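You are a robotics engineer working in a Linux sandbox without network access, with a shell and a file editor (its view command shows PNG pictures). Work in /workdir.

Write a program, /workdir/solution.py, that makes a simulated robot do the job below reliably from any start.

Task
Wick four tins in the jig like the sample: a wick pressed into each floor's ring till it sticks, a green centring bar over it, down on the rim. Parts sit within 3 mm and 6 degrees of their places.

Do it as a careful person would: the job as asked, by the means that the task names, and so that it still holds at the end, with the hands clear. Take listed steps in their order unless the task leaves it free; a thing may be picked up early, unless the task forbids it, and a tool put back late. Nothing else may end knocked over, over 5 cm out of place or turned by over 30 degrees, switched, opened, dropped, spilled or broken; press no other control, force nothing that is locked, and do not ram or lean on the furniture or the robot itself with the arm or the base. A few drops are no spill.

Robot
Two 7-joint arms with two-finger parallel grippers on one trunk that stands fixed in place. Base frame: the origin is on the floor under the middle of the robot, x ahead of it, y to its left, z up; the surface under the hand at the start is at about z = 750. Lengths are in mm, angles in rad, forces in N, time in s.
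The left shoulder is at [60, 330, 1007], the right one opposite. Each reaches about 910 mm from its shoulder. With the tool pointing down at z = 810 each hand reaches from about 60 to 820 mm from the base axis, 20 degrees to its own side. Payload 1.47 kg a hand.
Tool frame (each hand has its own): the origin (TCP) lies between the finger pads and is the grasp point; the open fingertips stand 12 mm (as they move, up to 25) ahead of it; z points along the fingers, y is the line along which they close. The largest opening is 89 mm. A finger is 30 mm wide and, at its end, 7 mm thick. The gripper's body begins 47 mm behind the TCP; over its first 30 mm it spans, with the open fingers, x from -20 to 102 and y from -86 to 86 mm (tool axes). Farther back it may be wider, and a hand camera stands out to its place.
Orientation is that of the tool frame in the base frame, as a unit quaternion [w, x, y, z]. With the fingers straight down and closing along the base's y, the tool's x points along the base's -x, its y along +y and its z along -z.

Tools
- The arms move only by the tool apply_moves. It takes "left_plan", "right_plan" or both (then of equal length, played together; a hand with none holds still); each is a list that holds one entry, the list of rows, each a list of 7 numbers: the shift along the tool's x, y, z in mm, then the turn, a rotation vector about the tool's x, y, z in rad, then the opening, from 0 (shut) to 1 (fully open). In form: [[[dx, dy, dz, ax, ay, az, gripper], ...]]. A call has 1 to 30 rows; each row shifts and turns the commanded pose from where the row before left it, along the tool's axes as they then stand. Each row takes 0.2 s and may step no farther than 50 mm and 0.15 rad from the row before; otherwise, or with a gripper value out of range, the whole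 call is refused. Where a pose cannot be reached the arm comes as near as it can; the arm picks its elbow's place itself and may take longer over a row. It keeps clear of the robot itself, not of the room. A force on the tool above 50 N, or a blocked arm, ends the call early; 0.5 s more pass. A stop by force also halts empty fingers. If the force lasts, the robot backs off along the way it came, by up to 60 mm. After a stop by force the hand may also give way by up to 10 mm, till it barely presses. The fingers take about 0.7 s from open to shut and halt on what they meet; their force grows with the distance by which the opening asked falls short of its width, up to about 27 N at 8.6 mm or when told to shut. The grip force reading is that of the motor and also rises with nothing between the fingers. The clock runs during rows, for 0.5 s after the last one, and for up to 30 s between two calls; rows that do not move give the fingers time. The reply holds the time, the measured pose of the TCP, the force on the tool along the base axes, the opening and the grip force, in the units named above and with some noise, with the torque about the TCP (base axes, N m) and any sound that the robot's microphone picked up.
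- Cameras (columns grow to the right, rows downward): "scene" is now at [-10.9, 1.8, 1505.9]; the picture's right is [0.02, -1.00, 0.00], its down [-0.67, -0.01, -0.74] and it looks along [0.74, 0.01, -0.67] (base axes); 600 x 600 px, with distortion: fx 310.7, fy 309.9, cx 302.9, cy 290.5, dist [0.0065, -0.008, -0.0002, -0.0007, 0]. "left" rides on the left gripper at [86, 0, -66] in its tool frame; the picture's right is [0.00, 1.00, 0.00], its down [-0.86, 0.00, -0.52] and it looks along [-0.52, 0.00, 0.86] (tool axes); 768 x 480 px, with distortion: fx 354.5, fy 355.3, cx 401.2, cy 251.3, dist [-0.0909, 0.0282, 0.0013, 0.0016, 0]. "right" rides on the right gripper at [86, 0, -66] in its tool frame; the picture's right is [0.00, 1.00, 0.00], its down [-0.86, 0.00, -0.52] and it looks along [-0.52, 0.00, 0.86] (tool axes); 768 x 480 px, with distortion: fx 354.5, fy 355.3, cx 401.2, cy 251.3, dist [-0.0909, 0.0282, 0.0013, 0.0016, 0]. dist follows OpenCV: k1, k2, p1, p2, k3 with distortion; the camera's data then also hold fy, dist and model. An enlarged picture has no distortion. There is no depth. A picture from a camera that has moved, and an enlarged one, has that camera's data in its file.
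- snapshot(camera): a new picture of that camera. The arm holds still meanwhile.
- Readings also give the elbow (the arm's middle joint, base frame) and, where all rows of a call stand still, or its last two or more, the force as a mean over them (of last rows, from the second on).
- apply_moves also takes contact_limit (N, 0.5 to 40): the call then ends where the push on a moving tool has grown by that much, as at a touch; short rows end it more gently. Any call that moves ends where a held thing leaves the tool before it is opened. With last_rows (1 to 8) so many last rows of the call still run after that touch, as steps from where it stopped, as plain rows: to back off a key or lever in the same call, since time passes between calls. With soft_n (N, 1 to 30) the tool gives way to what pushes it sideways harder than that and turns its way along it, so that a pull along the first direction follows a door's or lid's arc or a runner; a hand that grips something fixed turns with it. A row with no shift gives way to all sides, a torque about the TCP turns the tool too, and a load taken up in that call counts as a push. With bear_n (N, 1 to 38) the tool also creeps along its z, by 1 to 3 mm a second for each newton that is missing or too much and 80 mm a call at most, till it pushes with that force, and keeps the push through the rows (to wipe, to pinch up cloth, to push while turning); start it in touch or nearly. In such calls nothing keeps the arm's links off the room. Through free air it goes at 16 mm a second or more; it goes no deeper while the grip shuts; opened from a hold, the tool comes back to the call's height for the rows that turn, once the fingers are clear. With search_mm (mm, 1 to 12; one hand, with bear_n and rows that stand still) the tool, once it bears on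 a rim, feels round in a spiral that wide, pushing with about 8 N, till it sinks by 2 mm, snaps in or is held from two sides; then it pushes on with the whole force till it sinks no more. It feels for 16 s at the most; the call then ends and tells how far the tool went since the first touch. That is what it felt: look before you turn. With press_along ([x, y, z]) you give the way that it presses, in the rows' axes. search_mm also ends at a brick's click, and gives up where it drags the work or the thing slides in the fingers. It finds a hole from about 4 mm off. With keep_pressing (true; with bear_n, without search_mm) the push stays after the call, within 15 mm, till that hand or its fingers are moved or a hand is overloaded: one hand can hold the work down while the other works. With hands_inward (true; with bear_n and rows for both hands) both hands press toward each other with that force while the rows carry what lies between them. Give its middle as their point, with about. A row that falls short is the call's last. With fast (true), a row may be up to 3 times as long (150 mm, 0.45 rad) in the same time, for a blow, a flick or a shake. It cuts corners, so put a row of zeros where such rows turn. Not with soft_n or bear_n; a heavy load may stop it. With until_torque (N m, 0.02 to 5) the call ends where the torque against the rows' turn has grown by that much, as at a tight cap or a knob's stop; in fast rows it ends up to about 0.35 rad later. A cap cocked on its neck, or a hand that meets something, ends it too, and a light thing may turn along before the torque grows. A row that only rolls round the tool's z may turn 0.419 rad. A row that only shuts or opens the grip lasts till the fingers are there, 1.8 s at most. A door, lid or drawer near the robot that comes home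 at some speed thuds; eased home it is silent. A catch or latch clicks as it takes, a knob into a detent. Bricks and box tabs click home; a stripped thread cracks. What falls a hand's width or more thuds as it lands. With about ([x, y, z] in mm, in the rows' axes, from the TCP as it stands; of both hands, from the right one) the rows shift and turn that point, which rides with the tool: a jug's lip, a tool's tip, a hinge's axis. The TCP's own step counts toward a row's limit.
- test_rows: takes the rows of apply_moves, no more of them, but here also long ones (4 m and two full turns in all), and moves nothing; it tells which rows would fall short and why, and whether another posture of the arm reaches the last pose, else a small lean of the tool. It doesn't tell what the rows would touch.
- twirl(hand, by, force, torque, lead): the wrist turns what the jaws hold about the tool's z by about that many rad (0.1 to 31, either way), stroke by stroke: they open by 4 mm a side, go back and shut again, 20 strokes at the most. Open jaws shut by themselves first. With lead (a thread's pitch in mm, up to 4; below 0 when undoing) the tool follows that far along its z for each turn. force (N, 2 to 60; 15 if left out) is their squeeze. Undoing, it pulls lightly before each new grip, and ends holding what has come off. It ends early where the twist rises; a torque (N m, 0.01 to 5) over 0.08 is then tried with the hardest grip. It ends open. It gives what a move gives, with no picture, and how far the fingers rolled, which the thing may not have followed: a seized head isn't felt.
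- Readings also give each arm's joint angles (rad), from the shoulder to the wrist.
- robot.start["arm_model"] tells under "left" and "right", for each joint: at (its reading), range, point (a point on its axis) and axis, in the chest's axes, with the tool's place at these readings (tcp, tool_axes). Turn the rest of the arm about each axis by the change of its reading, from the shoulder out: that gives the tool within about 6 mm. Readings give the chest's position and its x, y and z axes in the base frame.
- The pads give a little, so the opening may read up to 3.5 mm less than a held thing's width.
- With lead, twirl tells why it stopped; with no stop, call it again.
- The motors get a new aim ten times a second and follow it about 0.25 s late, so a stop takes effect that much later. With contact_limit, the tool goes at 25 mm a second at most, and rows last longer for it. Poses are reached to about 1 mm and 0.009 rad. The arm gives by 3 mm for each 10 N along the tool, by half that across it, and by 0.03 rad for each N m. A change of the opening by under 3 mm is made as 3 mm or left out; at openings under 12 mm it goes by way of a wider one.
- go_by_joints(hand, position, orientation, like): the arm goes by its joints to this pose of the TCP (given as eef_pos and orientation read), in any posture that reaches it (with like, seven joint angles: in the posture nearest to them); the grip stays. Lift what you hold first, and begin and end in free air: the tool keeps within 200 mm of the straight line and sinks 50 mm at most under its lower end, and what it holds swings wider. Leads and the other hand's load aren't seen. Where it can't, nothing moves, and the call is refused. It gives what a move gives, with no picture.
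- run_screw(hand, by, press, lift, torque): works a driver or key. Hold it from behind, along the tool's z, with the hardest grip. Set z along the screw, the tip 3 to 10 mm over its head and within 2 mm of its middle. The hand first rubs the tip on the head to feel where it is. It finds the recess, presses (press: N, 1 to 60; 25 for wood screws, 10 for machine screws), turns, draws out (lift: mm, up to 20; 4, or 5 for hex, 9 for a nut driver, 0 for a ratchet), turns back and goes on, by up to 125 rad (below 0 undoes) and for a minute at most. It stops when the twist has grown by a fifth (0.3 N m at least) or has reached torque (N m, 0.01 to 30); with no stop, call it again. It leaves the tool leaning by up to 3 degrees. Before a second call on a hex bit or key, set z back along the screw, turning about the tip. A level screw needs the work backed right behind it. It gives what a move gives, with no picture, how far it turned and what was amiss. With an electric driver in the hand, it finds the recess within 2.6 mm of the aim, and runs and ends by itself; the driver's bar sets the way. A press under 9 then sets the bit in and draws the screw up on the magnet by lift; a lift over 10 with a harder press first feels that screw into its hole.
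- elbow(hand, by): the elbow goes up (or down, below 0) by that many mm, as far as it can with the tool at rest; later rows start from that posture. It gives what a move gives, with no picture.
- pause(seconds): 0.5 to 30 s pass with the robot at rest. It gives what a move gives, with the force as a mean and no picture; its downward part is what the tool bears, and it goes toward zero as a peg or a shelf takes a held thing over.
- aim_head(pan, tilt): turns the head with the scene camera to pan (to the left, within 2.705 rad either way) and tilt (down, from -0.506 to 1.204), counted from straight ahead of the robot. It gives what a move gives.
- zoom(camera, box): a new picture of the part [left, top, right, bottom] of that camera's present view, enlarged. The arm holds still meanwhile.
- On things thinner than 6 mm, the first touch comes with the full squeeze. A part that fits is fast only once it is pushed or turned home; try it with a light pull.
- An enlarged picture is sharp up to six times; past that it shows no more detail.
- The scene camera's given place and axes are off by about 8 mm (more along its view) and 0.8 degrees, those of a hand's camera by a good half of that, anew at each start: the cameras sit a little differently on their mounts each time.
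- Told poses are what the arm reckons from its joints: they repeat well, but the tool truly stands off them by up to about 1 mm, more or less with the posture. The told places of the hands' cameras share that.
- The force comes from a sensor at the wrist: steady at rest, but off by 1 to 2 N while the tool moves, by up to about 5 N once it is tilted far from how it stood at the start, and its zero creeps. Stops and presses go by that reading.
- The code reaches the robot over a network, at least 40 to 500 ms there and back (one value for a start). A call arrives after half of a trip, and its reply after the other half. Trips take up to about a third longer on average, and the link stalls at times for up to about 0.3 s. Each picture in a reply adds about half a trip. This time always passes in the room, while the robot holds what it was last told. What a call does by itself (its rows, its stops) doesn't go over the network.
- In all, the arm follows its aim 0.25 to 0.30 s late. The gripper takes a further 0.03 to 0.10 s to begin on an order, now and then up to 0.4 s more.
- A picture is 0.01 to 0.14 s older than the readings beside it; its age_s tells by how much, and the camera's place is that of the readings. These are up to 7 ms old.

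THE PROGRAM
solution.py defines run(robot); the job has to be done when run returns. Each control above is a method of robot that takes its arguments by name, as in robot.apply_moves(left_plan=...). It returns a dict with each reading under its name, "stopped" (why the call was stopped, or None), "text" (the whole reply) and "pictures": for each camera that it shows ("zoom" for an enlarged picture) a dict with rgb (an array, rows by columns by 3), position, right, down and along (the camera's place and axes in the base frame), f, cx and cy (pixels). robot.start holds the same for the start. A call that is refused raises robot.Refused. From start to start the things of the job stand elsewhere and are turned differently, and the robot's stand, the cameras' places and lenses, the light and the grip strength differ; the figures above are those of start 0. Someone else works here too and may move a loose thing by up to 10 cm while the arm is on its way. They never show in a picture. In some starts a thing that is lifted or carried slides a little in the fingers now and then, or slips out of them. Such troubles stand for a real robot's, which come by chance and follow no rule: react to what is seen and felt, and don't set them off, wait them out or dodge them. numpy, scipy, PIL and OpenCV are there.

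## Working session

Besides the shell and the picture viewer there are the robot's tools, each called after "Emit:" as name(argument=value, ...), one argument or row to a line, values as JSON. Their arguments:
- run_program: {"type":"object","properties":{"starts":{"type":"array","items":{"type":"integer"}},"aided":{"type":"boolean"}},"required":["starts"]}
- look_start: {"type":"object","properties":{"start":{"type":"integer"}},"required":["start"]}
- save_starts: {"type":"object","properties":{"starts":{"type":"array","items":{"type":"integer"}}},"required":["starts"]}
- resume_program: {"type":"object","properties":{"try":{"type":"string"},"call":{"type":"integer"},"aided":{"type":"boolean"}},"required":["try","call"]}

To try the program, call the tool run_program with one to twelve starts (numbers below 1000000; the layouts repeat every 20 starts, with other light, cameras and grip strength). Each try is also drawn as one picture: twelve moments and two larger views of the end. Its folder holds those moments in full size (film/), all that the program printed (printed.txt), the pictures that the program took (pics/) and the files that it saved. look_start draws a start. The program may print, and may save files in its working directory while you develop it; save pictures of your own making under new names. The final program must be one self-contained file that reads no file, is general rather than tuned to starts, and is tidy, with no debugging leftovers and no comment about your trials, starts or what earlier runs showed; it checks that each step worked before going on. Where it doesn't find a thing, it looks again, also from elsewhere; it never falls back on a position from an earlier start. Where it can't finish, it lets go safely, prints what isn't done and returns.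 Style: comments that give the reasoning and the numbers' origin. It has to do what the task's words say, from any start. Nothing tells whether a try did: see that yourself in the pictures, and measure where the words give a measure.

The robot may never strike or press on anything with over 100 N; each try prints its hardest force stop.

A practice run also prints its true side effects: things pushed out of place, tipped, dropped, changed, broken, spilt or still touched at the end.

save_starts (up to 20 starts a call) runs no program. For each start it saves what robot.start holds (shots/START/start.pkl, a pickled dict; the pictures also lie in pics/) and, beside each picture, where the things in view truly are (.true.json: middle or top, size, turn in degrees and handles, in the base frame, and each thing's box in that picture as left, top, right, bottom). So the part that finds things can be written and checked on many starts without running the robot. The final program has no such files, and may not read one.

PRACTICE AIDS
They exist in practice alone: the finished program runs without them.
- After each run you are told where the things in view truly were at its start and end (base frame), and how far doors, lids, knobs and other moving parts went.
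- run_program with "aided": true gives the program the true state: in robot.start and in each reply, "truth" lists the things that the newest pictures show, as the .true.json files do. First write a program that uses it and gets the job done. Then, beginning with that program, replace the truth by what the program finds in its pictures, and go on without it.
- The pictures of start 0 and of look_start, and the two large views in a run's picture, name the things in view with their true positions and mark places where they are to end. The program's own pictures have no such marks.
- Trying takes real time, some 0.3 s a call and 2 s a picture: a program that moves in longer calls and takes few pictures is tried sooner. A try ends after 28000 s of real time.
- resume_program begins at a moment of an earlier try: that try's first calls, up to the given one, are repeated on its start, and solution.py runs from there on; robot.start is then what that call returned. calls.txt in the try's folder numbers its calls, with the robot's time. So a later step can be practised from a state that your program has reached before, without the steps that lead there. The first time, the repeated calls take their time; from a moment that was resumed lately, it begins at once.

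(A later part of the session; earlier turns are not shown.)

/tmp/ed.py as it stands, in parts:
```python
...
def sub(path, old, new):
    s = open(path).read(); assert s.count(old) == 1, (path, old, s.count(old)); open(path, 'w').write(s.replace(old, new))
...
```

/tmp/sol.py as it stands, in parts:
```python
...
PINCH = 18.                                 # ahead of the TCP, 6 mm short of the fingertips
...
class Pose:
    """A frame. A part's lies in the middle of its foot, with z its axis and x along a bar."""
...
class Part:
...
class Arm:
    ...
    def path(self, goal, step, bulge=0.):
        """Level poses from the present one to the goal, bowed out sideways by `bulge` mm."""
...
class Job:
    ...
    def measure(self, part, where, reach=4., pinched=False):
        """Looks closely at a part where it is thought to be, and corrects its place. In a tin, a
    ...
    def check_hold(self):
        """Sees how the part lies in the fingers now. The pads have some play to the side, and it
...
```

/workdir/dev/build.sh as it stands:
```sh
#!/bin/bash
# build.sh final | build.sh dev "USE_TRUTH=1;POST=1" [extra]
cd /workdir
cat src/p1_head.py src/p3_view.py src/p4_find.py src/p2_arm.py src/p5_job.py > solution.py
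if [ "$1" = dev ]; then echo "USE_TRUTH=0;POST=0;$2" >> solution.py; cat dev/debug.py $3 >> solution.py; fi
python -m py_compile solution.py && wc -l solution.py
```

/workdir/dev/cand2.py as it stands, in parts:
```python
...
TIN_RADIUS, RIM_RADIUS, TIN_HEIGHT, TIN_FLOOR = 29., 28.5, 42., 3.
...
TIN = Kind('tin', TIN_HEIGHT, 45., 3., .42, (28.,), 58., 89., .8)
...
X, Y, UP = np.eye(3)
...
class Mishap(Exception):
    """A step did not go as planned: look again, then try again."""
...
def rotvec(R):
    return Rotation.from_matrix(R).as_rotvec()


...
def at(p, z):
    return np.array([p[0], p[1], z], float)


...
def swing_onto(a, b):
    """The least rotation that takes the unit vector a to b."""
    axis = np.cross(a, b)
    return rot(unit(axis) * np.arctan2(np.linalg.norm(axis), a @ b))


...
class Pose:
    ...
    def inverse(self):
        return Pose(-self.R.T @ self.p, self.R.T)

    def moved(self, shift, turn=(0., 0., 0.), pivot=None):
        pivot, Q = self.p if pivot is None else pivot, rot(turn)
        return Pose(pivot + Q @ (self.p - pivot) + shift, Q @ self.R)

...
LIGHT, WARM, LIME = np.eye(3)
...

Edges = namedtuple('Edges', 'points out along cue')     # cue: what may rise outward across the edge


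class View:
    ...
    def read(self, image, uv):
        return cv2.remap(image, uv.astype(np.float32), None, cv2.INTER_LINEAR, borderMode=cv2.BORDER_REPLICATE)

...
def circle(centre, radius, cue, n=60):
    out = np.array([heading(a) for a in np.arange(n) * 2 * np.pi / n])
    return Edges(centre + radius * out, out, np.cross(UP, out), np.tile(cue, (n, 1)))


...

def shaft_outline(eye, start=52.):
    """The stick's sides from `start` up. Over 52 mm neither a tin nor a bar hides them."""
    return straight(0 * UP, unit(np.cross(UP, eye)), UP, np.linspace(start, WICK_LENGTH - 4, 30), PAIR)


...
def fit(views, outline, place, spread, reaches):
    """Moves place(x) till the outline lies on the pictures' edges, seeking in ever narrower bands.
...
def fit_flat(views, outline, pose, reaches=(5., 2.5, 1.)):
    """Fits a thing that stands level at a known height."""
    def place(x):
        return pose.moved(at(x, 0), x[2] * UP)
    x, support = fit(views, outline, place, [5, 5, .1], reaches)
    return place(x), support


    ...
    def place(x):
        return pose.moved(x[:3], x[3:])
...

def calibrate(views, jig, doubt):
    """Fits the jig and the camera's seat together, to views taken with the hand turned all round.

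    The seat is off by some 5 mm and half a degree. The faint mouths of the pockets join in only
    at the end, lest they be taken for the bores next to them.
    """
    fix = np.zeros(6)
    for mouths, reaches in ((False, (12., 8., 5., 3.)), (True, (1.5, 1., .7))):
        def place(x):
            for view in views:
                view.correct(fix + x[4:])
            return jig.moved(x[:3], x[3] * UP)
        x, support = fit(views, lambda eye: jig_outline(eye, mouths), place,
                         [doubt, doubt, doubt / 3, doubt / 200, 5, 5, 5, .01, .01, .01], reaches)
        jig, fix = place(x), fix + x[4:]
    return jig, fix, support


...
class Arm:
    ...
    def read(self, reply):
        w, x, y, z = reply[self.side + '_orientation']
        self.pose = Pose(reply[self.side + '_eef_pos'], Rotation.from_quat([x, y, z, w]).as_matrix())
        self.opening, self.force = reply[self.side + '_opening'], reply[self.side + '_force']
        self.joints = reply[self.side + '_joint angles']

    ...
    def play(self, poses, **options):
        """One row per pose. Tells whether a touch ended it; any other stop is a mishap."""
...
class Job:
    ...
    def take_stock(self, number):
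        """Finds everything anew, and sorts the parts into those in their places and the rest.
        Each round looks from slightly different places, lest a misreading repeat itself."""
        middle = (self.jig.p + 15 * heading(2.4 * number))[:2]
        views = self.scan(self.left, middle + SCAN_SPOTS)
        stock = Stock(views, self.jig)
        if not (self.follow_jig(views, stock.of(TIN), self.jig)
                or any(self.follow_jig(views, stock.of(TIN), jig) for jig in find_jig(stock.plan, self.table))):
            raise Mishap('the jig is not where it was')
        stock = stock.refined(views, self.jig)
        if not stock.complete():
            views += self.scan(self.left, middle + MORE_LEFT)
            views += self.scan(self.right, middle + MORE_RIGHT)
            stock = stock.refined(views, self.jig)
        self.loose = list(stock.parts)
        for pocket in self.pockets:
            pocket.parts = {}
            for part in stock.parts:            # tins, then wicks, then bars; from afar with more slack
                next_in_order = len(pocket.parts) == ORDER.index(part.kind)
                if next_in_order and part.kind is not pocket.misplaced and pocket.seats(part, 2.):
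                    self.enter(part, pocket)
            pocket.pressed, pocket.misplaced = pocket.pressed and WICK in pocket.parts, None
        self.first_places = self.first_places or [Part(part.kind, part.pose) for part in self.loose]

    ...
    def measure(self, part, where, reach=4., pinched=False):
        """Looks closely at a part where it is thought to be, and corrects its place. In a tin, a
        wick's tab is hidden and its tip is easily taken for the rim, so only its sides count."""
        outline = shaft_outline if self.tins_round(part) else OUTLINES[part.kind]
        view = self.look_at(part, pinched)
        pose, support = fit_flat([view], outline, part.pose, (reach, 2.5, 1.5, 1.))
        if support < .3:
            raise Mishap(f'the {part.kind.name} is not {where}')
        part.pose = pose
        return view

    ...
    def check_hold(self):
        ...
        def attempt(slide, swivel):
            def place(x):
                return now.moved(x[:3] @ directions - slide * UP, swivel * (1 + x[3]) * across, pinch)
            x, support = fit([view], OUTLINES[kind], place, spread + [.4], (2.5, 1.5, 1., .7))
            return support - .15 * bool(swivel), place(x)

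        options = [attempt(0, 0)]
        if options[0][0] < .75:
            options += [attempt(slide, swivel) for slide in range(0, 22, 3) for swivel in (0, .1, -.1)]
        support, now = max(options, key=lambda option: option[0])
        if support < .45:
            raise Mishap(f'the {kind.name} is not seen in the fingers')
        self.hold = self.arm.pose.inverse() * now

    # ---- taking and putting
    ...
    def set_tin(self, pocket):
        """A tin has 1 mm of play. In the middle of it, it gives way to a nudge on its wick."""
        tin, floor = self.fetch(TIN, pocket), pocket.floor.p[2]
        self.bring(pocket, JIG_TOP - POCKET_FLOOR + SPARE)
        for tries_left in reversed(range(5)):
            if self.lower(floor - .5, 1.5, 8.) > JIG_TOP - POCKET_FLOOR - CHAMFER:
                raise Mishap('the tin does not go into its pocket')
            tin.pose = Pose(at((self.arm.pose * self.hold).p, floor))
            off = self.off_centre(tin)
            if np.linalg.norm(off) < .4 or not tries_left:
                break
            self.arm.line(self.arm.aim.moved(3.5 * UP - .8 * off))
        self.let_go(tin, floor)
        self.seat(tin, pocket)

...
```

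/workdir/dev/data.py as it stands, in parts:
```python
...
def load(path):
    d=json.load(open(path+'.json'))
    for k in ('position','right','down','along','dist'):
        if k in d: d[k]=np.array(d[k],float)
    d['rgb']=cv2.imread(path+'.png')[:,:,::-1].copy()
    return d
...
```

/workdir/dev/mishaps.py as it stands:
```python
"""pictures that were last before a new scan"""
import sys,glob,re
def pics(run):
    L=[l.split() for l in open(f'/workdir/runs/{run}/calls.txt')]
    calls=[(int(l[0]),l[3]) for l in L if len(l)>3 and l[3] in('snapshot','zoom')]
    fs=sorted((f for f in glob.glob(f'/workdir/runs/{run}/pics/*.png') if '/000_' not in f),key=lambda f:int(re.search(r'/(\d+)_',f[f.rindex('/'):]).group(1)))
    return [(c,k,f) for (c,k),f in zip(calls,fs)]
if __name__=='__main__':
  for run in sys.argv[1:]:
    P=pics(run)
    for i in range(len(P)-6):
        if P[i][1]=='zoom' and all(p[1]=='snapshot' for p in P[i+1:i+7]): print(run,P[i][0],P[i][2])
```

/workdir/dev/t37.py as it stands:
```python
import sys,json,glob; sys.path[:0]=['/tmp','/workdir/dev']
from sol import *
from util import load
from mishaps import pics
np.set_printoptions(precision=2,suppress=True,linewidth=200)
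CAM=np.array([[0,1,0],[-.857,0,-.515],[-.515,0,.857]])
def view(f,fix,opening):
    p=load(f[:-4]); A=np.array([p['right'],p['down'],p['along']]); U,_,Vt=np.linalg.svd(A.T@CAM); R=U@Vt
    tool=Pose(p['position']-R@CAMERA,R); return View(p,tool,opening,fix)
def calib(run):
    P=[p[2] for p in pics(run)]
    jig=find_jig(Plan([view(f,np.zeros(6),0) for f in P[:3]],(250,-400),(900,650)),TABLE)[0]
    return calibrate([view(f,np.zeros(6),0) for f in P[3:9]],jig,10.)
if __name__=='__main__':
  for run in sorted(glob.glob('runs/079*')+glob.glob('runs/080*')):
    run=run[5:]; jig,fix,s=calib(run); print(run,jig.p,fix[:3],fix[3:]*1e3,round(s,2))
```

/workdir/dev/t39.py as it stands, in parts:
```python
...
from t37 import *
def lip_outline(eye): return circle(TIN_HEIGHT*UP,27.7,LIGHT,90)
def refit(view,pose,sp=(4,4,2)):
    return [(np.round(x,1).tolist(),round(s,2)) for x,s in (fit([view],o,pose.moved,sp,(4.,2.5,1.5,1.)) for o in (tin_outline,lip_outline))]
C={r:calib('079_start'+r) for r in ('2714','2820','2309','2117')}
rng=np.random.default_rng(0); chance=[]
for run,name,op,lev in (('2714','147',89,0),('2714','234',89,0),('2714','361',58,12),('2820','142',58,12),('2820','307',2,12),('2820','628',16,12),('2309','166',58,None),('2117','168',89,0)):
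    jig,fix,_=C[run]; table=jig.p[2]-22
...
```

View /workdir/pics/a.png

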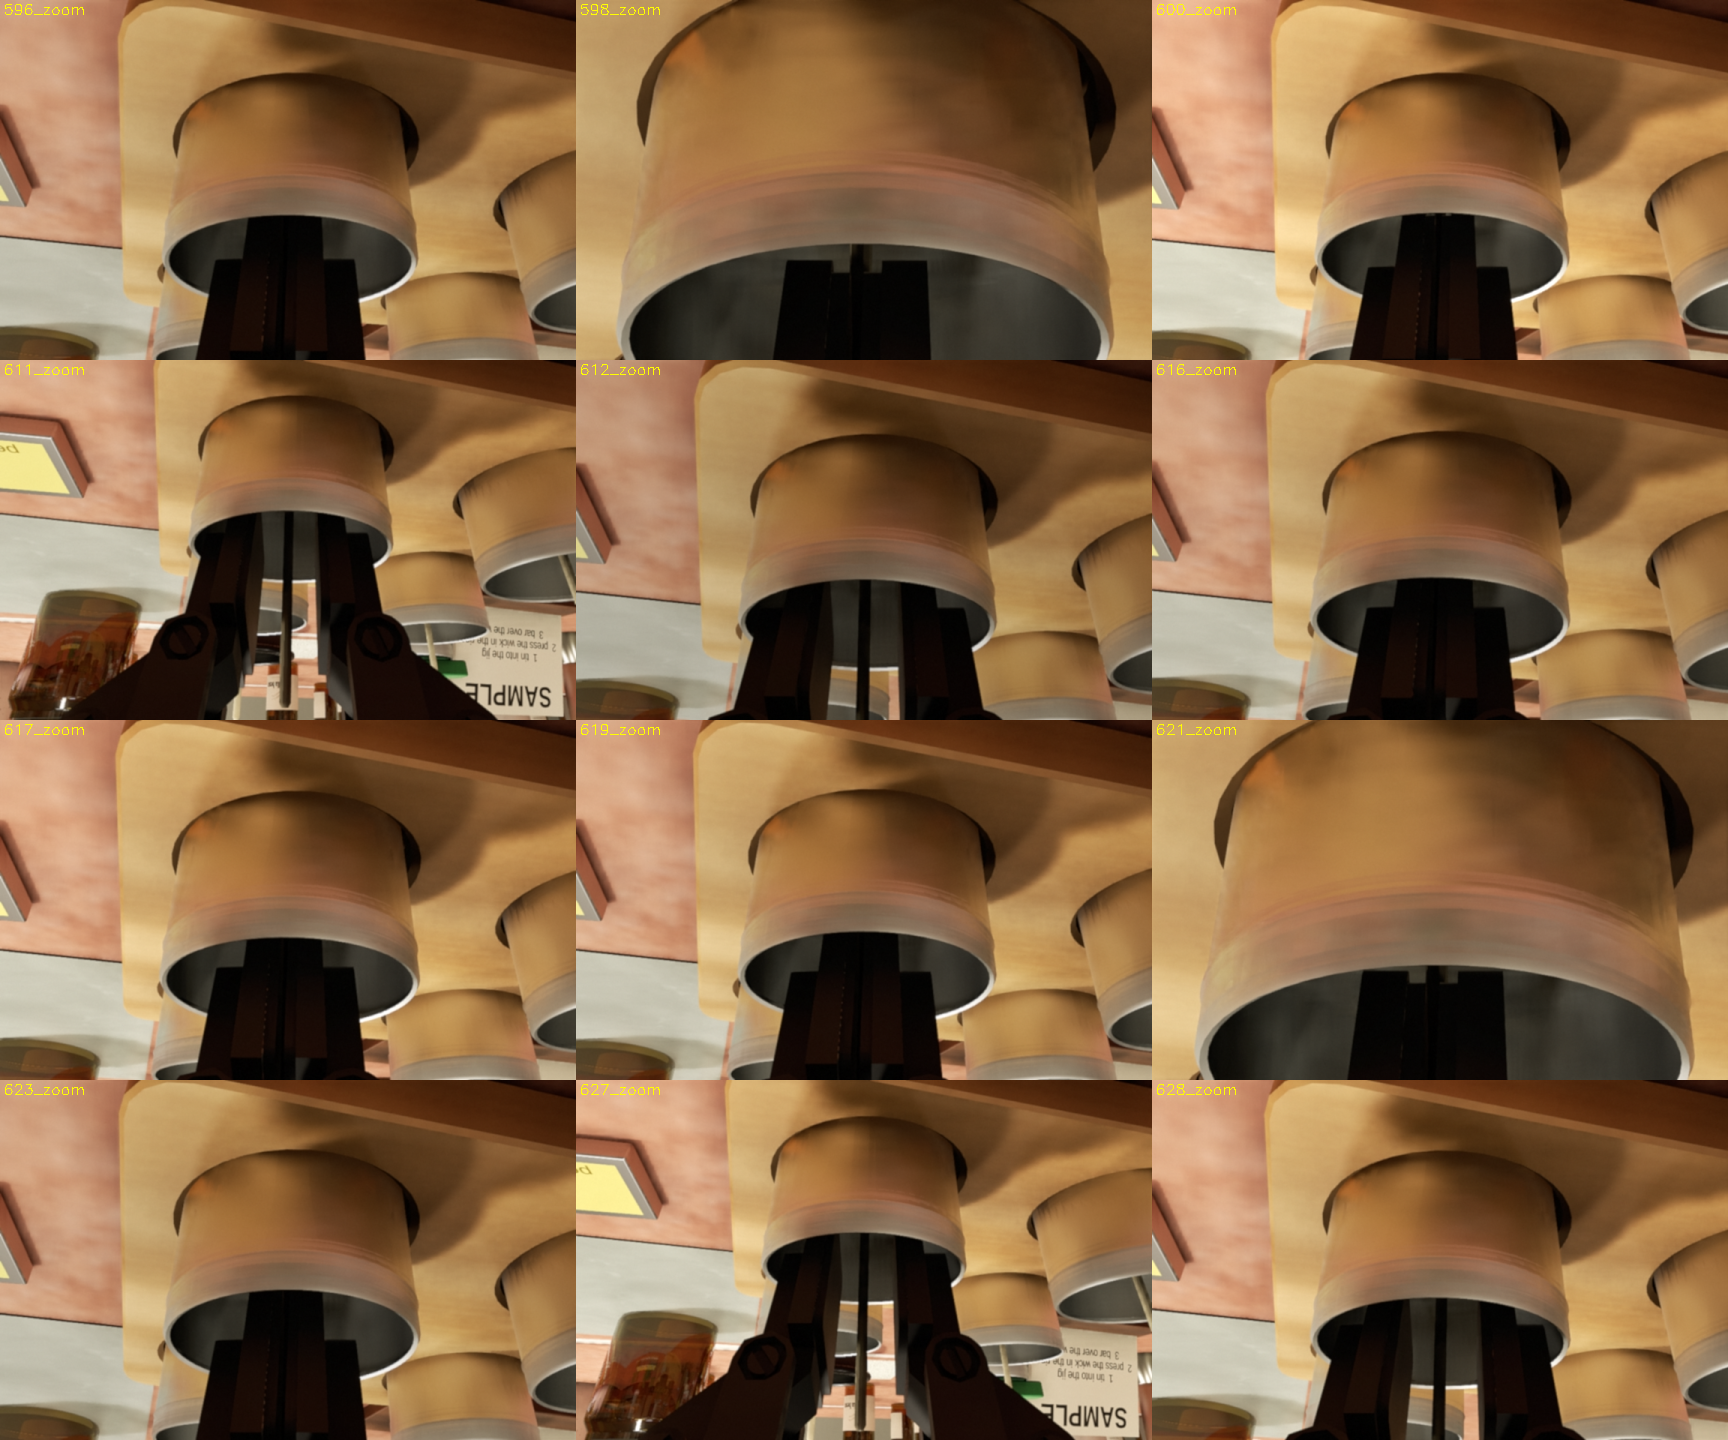

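```bash
cd /workdir; cat /tmp/ed.py | head -20; python - <<'E'
exec(open('/tmp/ed.py').read())
sub(V,'''def shaft_outline(eye, start=52.):''','''def lip_outline(eye):
    """From low down the rim has little colour round it, but it is lighter than the tin's inside."""
    return circle(TIN_HEIGHT * UP, RIM_RADIUS - .8, LIGHT, 90)


def shaft_outline(eye, start=52.):''')
sub(V,'''def calibrate(views, jig, doubt):''','''def refit_rim(view, pose):
    """A second try at a tin, with its height left free: from close by, an error of a millimetre
    there spoils a fit. With that much freedom, chance alone gives a support of up to 0.6."""
    x, support = max((fit([view], outline, pose.moved, [4, 4, 2], (4., 2.5, 1.5, 1.))
                      for outline in (tin_outline, lip_outline)), key=support_of)
    return pose.moved(at(x, 0)), support * (support > .65)


def calibrate(views, jig, doubt):''')
sub(V,'''Edges = namedtuple('Edges', 'points out along cue')     # cue: what may rise outward across the edge
''','''Edges = namedtuple('Edges', 'points out along cue')     # cue: what may rise outward across the edge
support_of = itemgetter(1)                  # of a fit
''')
sub(J,'''        pose, support = fit_flat([view], outline, part.pose, (reach, 2.5, 1.5, 1.))
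        if support < .3:
''','''        pose, support = fit_flat([view], outline, part.pose, (reach, 2.5, 1.5, 1.))
        if part.kind is TIN and support < .45:
            pose, support = max((pose, support), refit_rim(view, part.pose), key=support_of)
        if support < .3:
''')
sub(J,'''            return support - .15 * bool(swivel), place(x)

        options = [attempt(0, 0)]
        if options[0][0] < .75:
            options += [attempt(slide, swivel) for slide in range(0, 22, 3) for swivel in (0, .1, -.1)]
        support, now = max(options, key=lambda option: option[0])
        if support < .45:
            raise Mishap(f'the {kind.name} is not seen in the fingers')
        self.hold = self.arm.pose.inverse() * now
''','''            return place(x), support - .15 * bool(swivel)

        options = [attempt(0, 0)]
        if support_of(options[0]) < .75:
            options += [attempt(slide, swivel) for slide in range(0, 22, 3) for swivel in (0, .1, -.1)]
        pose, support = max(options, key=support_of)
        if kind is TIN and support < .45:
            pose, support = refit_rim(view, now)
        if support < .45:
            raise Mishap(f'the {kind.name} is not seen in the fingers')
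        self.hold = self.arm.pose.inverse() * pose
''')
sub(J,'''        self.loose = list(stock.parts)
''','''        self.loose = list(stock.parts)
        for part in self.loose:
            if part.pose.tilt < .05:            # so slight a tilt is the fit's error
                part.pose = part.pose.moved(0, rotvec(swing_onto(part.pose.R[:, 2], UP)), part.middle)
''')
sub(J,'''        """A tin has 1 mm of play. In the middle of it, it gives way to a nudge on its wick."""''','''        """A tin has 1 mm of play. In the middle of it, it gives way to a nudge on its wick. One that
        seems off by over twice its play is askew in the fingers, and would only drag the jig."""''')
sub(J,'''            if np.linalg.norm(off) < .4 or not tries_left:''','''            if not (tries_left and .4 < np.linalg.norm(off) < 2.2):''')
E
dev/build.sh final; diff dev/cand2.py solution.py; python -m pyflakes solution.py 2>&1 | head; awk 'length>120' solution.py | wc -l
```

```text
import re
def sub(path, old, new):
    s = open(path).read(); assert s.count(old) == 1, (path, old, s.count(old)); open(path, 'w').write(s.replace(old, new))
def between(path, start, end, new):
    s = open(path).read(); assert s.count(start) == 1, (start, s.count(start)); i = s.index(start); j = s.index(end, i + 1); open(path, 'w').write(s[:i] + new + s[j:])
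J, A, V, H, F, D = 'src/p5_job.py', 'src/p2_arm.py', 'src/p3_view.py', 'src/p1_head.py', 'src/p4_find.py', 'dev/debug.py'
1729 solution.py
182a183
> support_of = itemgetter(1)                  # of a fit
338a340,344
> def lip_outline(eye):
>     """From low down the rim has little colour round it, but it is lighter than the tin's inside."""
>     return circle(TIN_HEIGHT * UP, RIM_RADIUS - .8, LIGHT, 90)
> 
> 
451a458,465
> def refit_rim(view, pose):
>     """A second try at a tin, with its height left free: from close by, an error of a millimetre
>     there spoils a fit. With that much freedom, chance alone gives a support of up to 0.6."""
>     x, support = max((fit([view], outline, pose.moved, [4, 4, 2], (4., 2.5, 1.5, 1.))
>                       for outline in (tin_outline, lip_outline)), key=support_of)
>     return pose.moved(at(x, 0)), support * (support > .65)
> 
> 
1259a1274,1276
>         for part in self.loose:
>             if part.pose.tilt < .05:            # so slight a tilt is the fit's error
>                 part.pose = part.pose.moved(0, rotvec(swing_onto(part.pose.R[:, 2], UP)), part.middle)
1294a1312,1313
>         if part.kind is TIN and support < .45:
>             pose, support = max((pose, support), refit_rim(view, part.pose), key=support_of)
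1347c1366
<             return support - .15 * bool(swivel), place(x)
---
>             return place(x), support - .15 * bool(swivel)
1350c1369
<         if options[0][0] < .75:
---
>         if support_of(options[0]) < .75:
1352c1371,1373
<         support, now = max(options, key=lambda option: option[0])
---
>         pose, support = max(options, key=support_of)
>         if kind is TIN and support < .45:
>             pose, support = refit_rim(view, now)
1355c1376
<         self.hold = self.arm.pose.inverse() * now
---
>         self.hold = self.arm.pose.inverse() * pose
1518c1539,1540
<         """A tin has 1 mm of play. In the middle of it, it gives way to a nudge on its wick."""
---
>         """A tin has 1 mm of play. In the middle of it, it gives way to a nudge on its wick. One that
>         seems off by over twice its play is askew in the fingers, and would only drag the jig."""
1526c1548
<             if np.linalg.norm(off) < .4 or not tries_left:
---
>             if not (tries_left and .4 < np.linalg.norm(off) < 2.2):
python3.13: No module named pyflakes
0
```

```bash
cd /workdir; cp solution.py /tmp/sol.py; cp solution.py dev/cand3.py; rm -rf dev/src_c3; cp -r src dev/src_c3; cat > dev/t40.py <<'E'
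import sys; sys.path[:0]=['/tmp','/workdir/dev']
from t37 import *
import pickle
C={r:calib('079_start'+r) for r in ('2714','2820','2309','2117')}
class R: start=pickle.load(open('/workdir/shots/0/start.pkl','rb'))
for run,name,op,lev in (('2714','147',89,0),('2714','234',89,0),('2714','361',58,12),('2820','142',58,12),('2820','628',16,12),('2309','166',58,None),('2117','168',89,0)):
    jig,fix,_=C[run]; table=jig.p[2]-22
    v=view(f'runs/079_start{run}/pics/{name}_zoom.png',fix,op)
    c=v.tool(PINCH*UP); c=at(c,table+lev) if lev is not None else c-28*UP
    job=Job(R); job.look_at=lambda *a,**k: v; job.arm.pose=v.tool; tin=Part(TIN,Pose(c))
    try:
        if lev is None:
            job.held,job.hold=tin,v.tool.inverse()*tin.pose; job.check_hold(); print(run,name,'held',(v.tool*job.hold).p-c)
        else: job.measure(tin,'there'); print(run,name,'ok',tin.pose.p-c)
    except Mishap as m: print(run,name,m)
E
python dev/t40.py
```

```text
2714 147 ok [-1.01  1.3   0.  ]
2714 234 ok [0.64 0.59 0.  ]
2714 361 the tin is not there
2820 142 ok [0.57 0.34 0.  ]
2820 628 ok [2.16 0.65 0.  ]
2309 166 held [0.55 1.76 0.  ]
2117 168 the tin is not there
```

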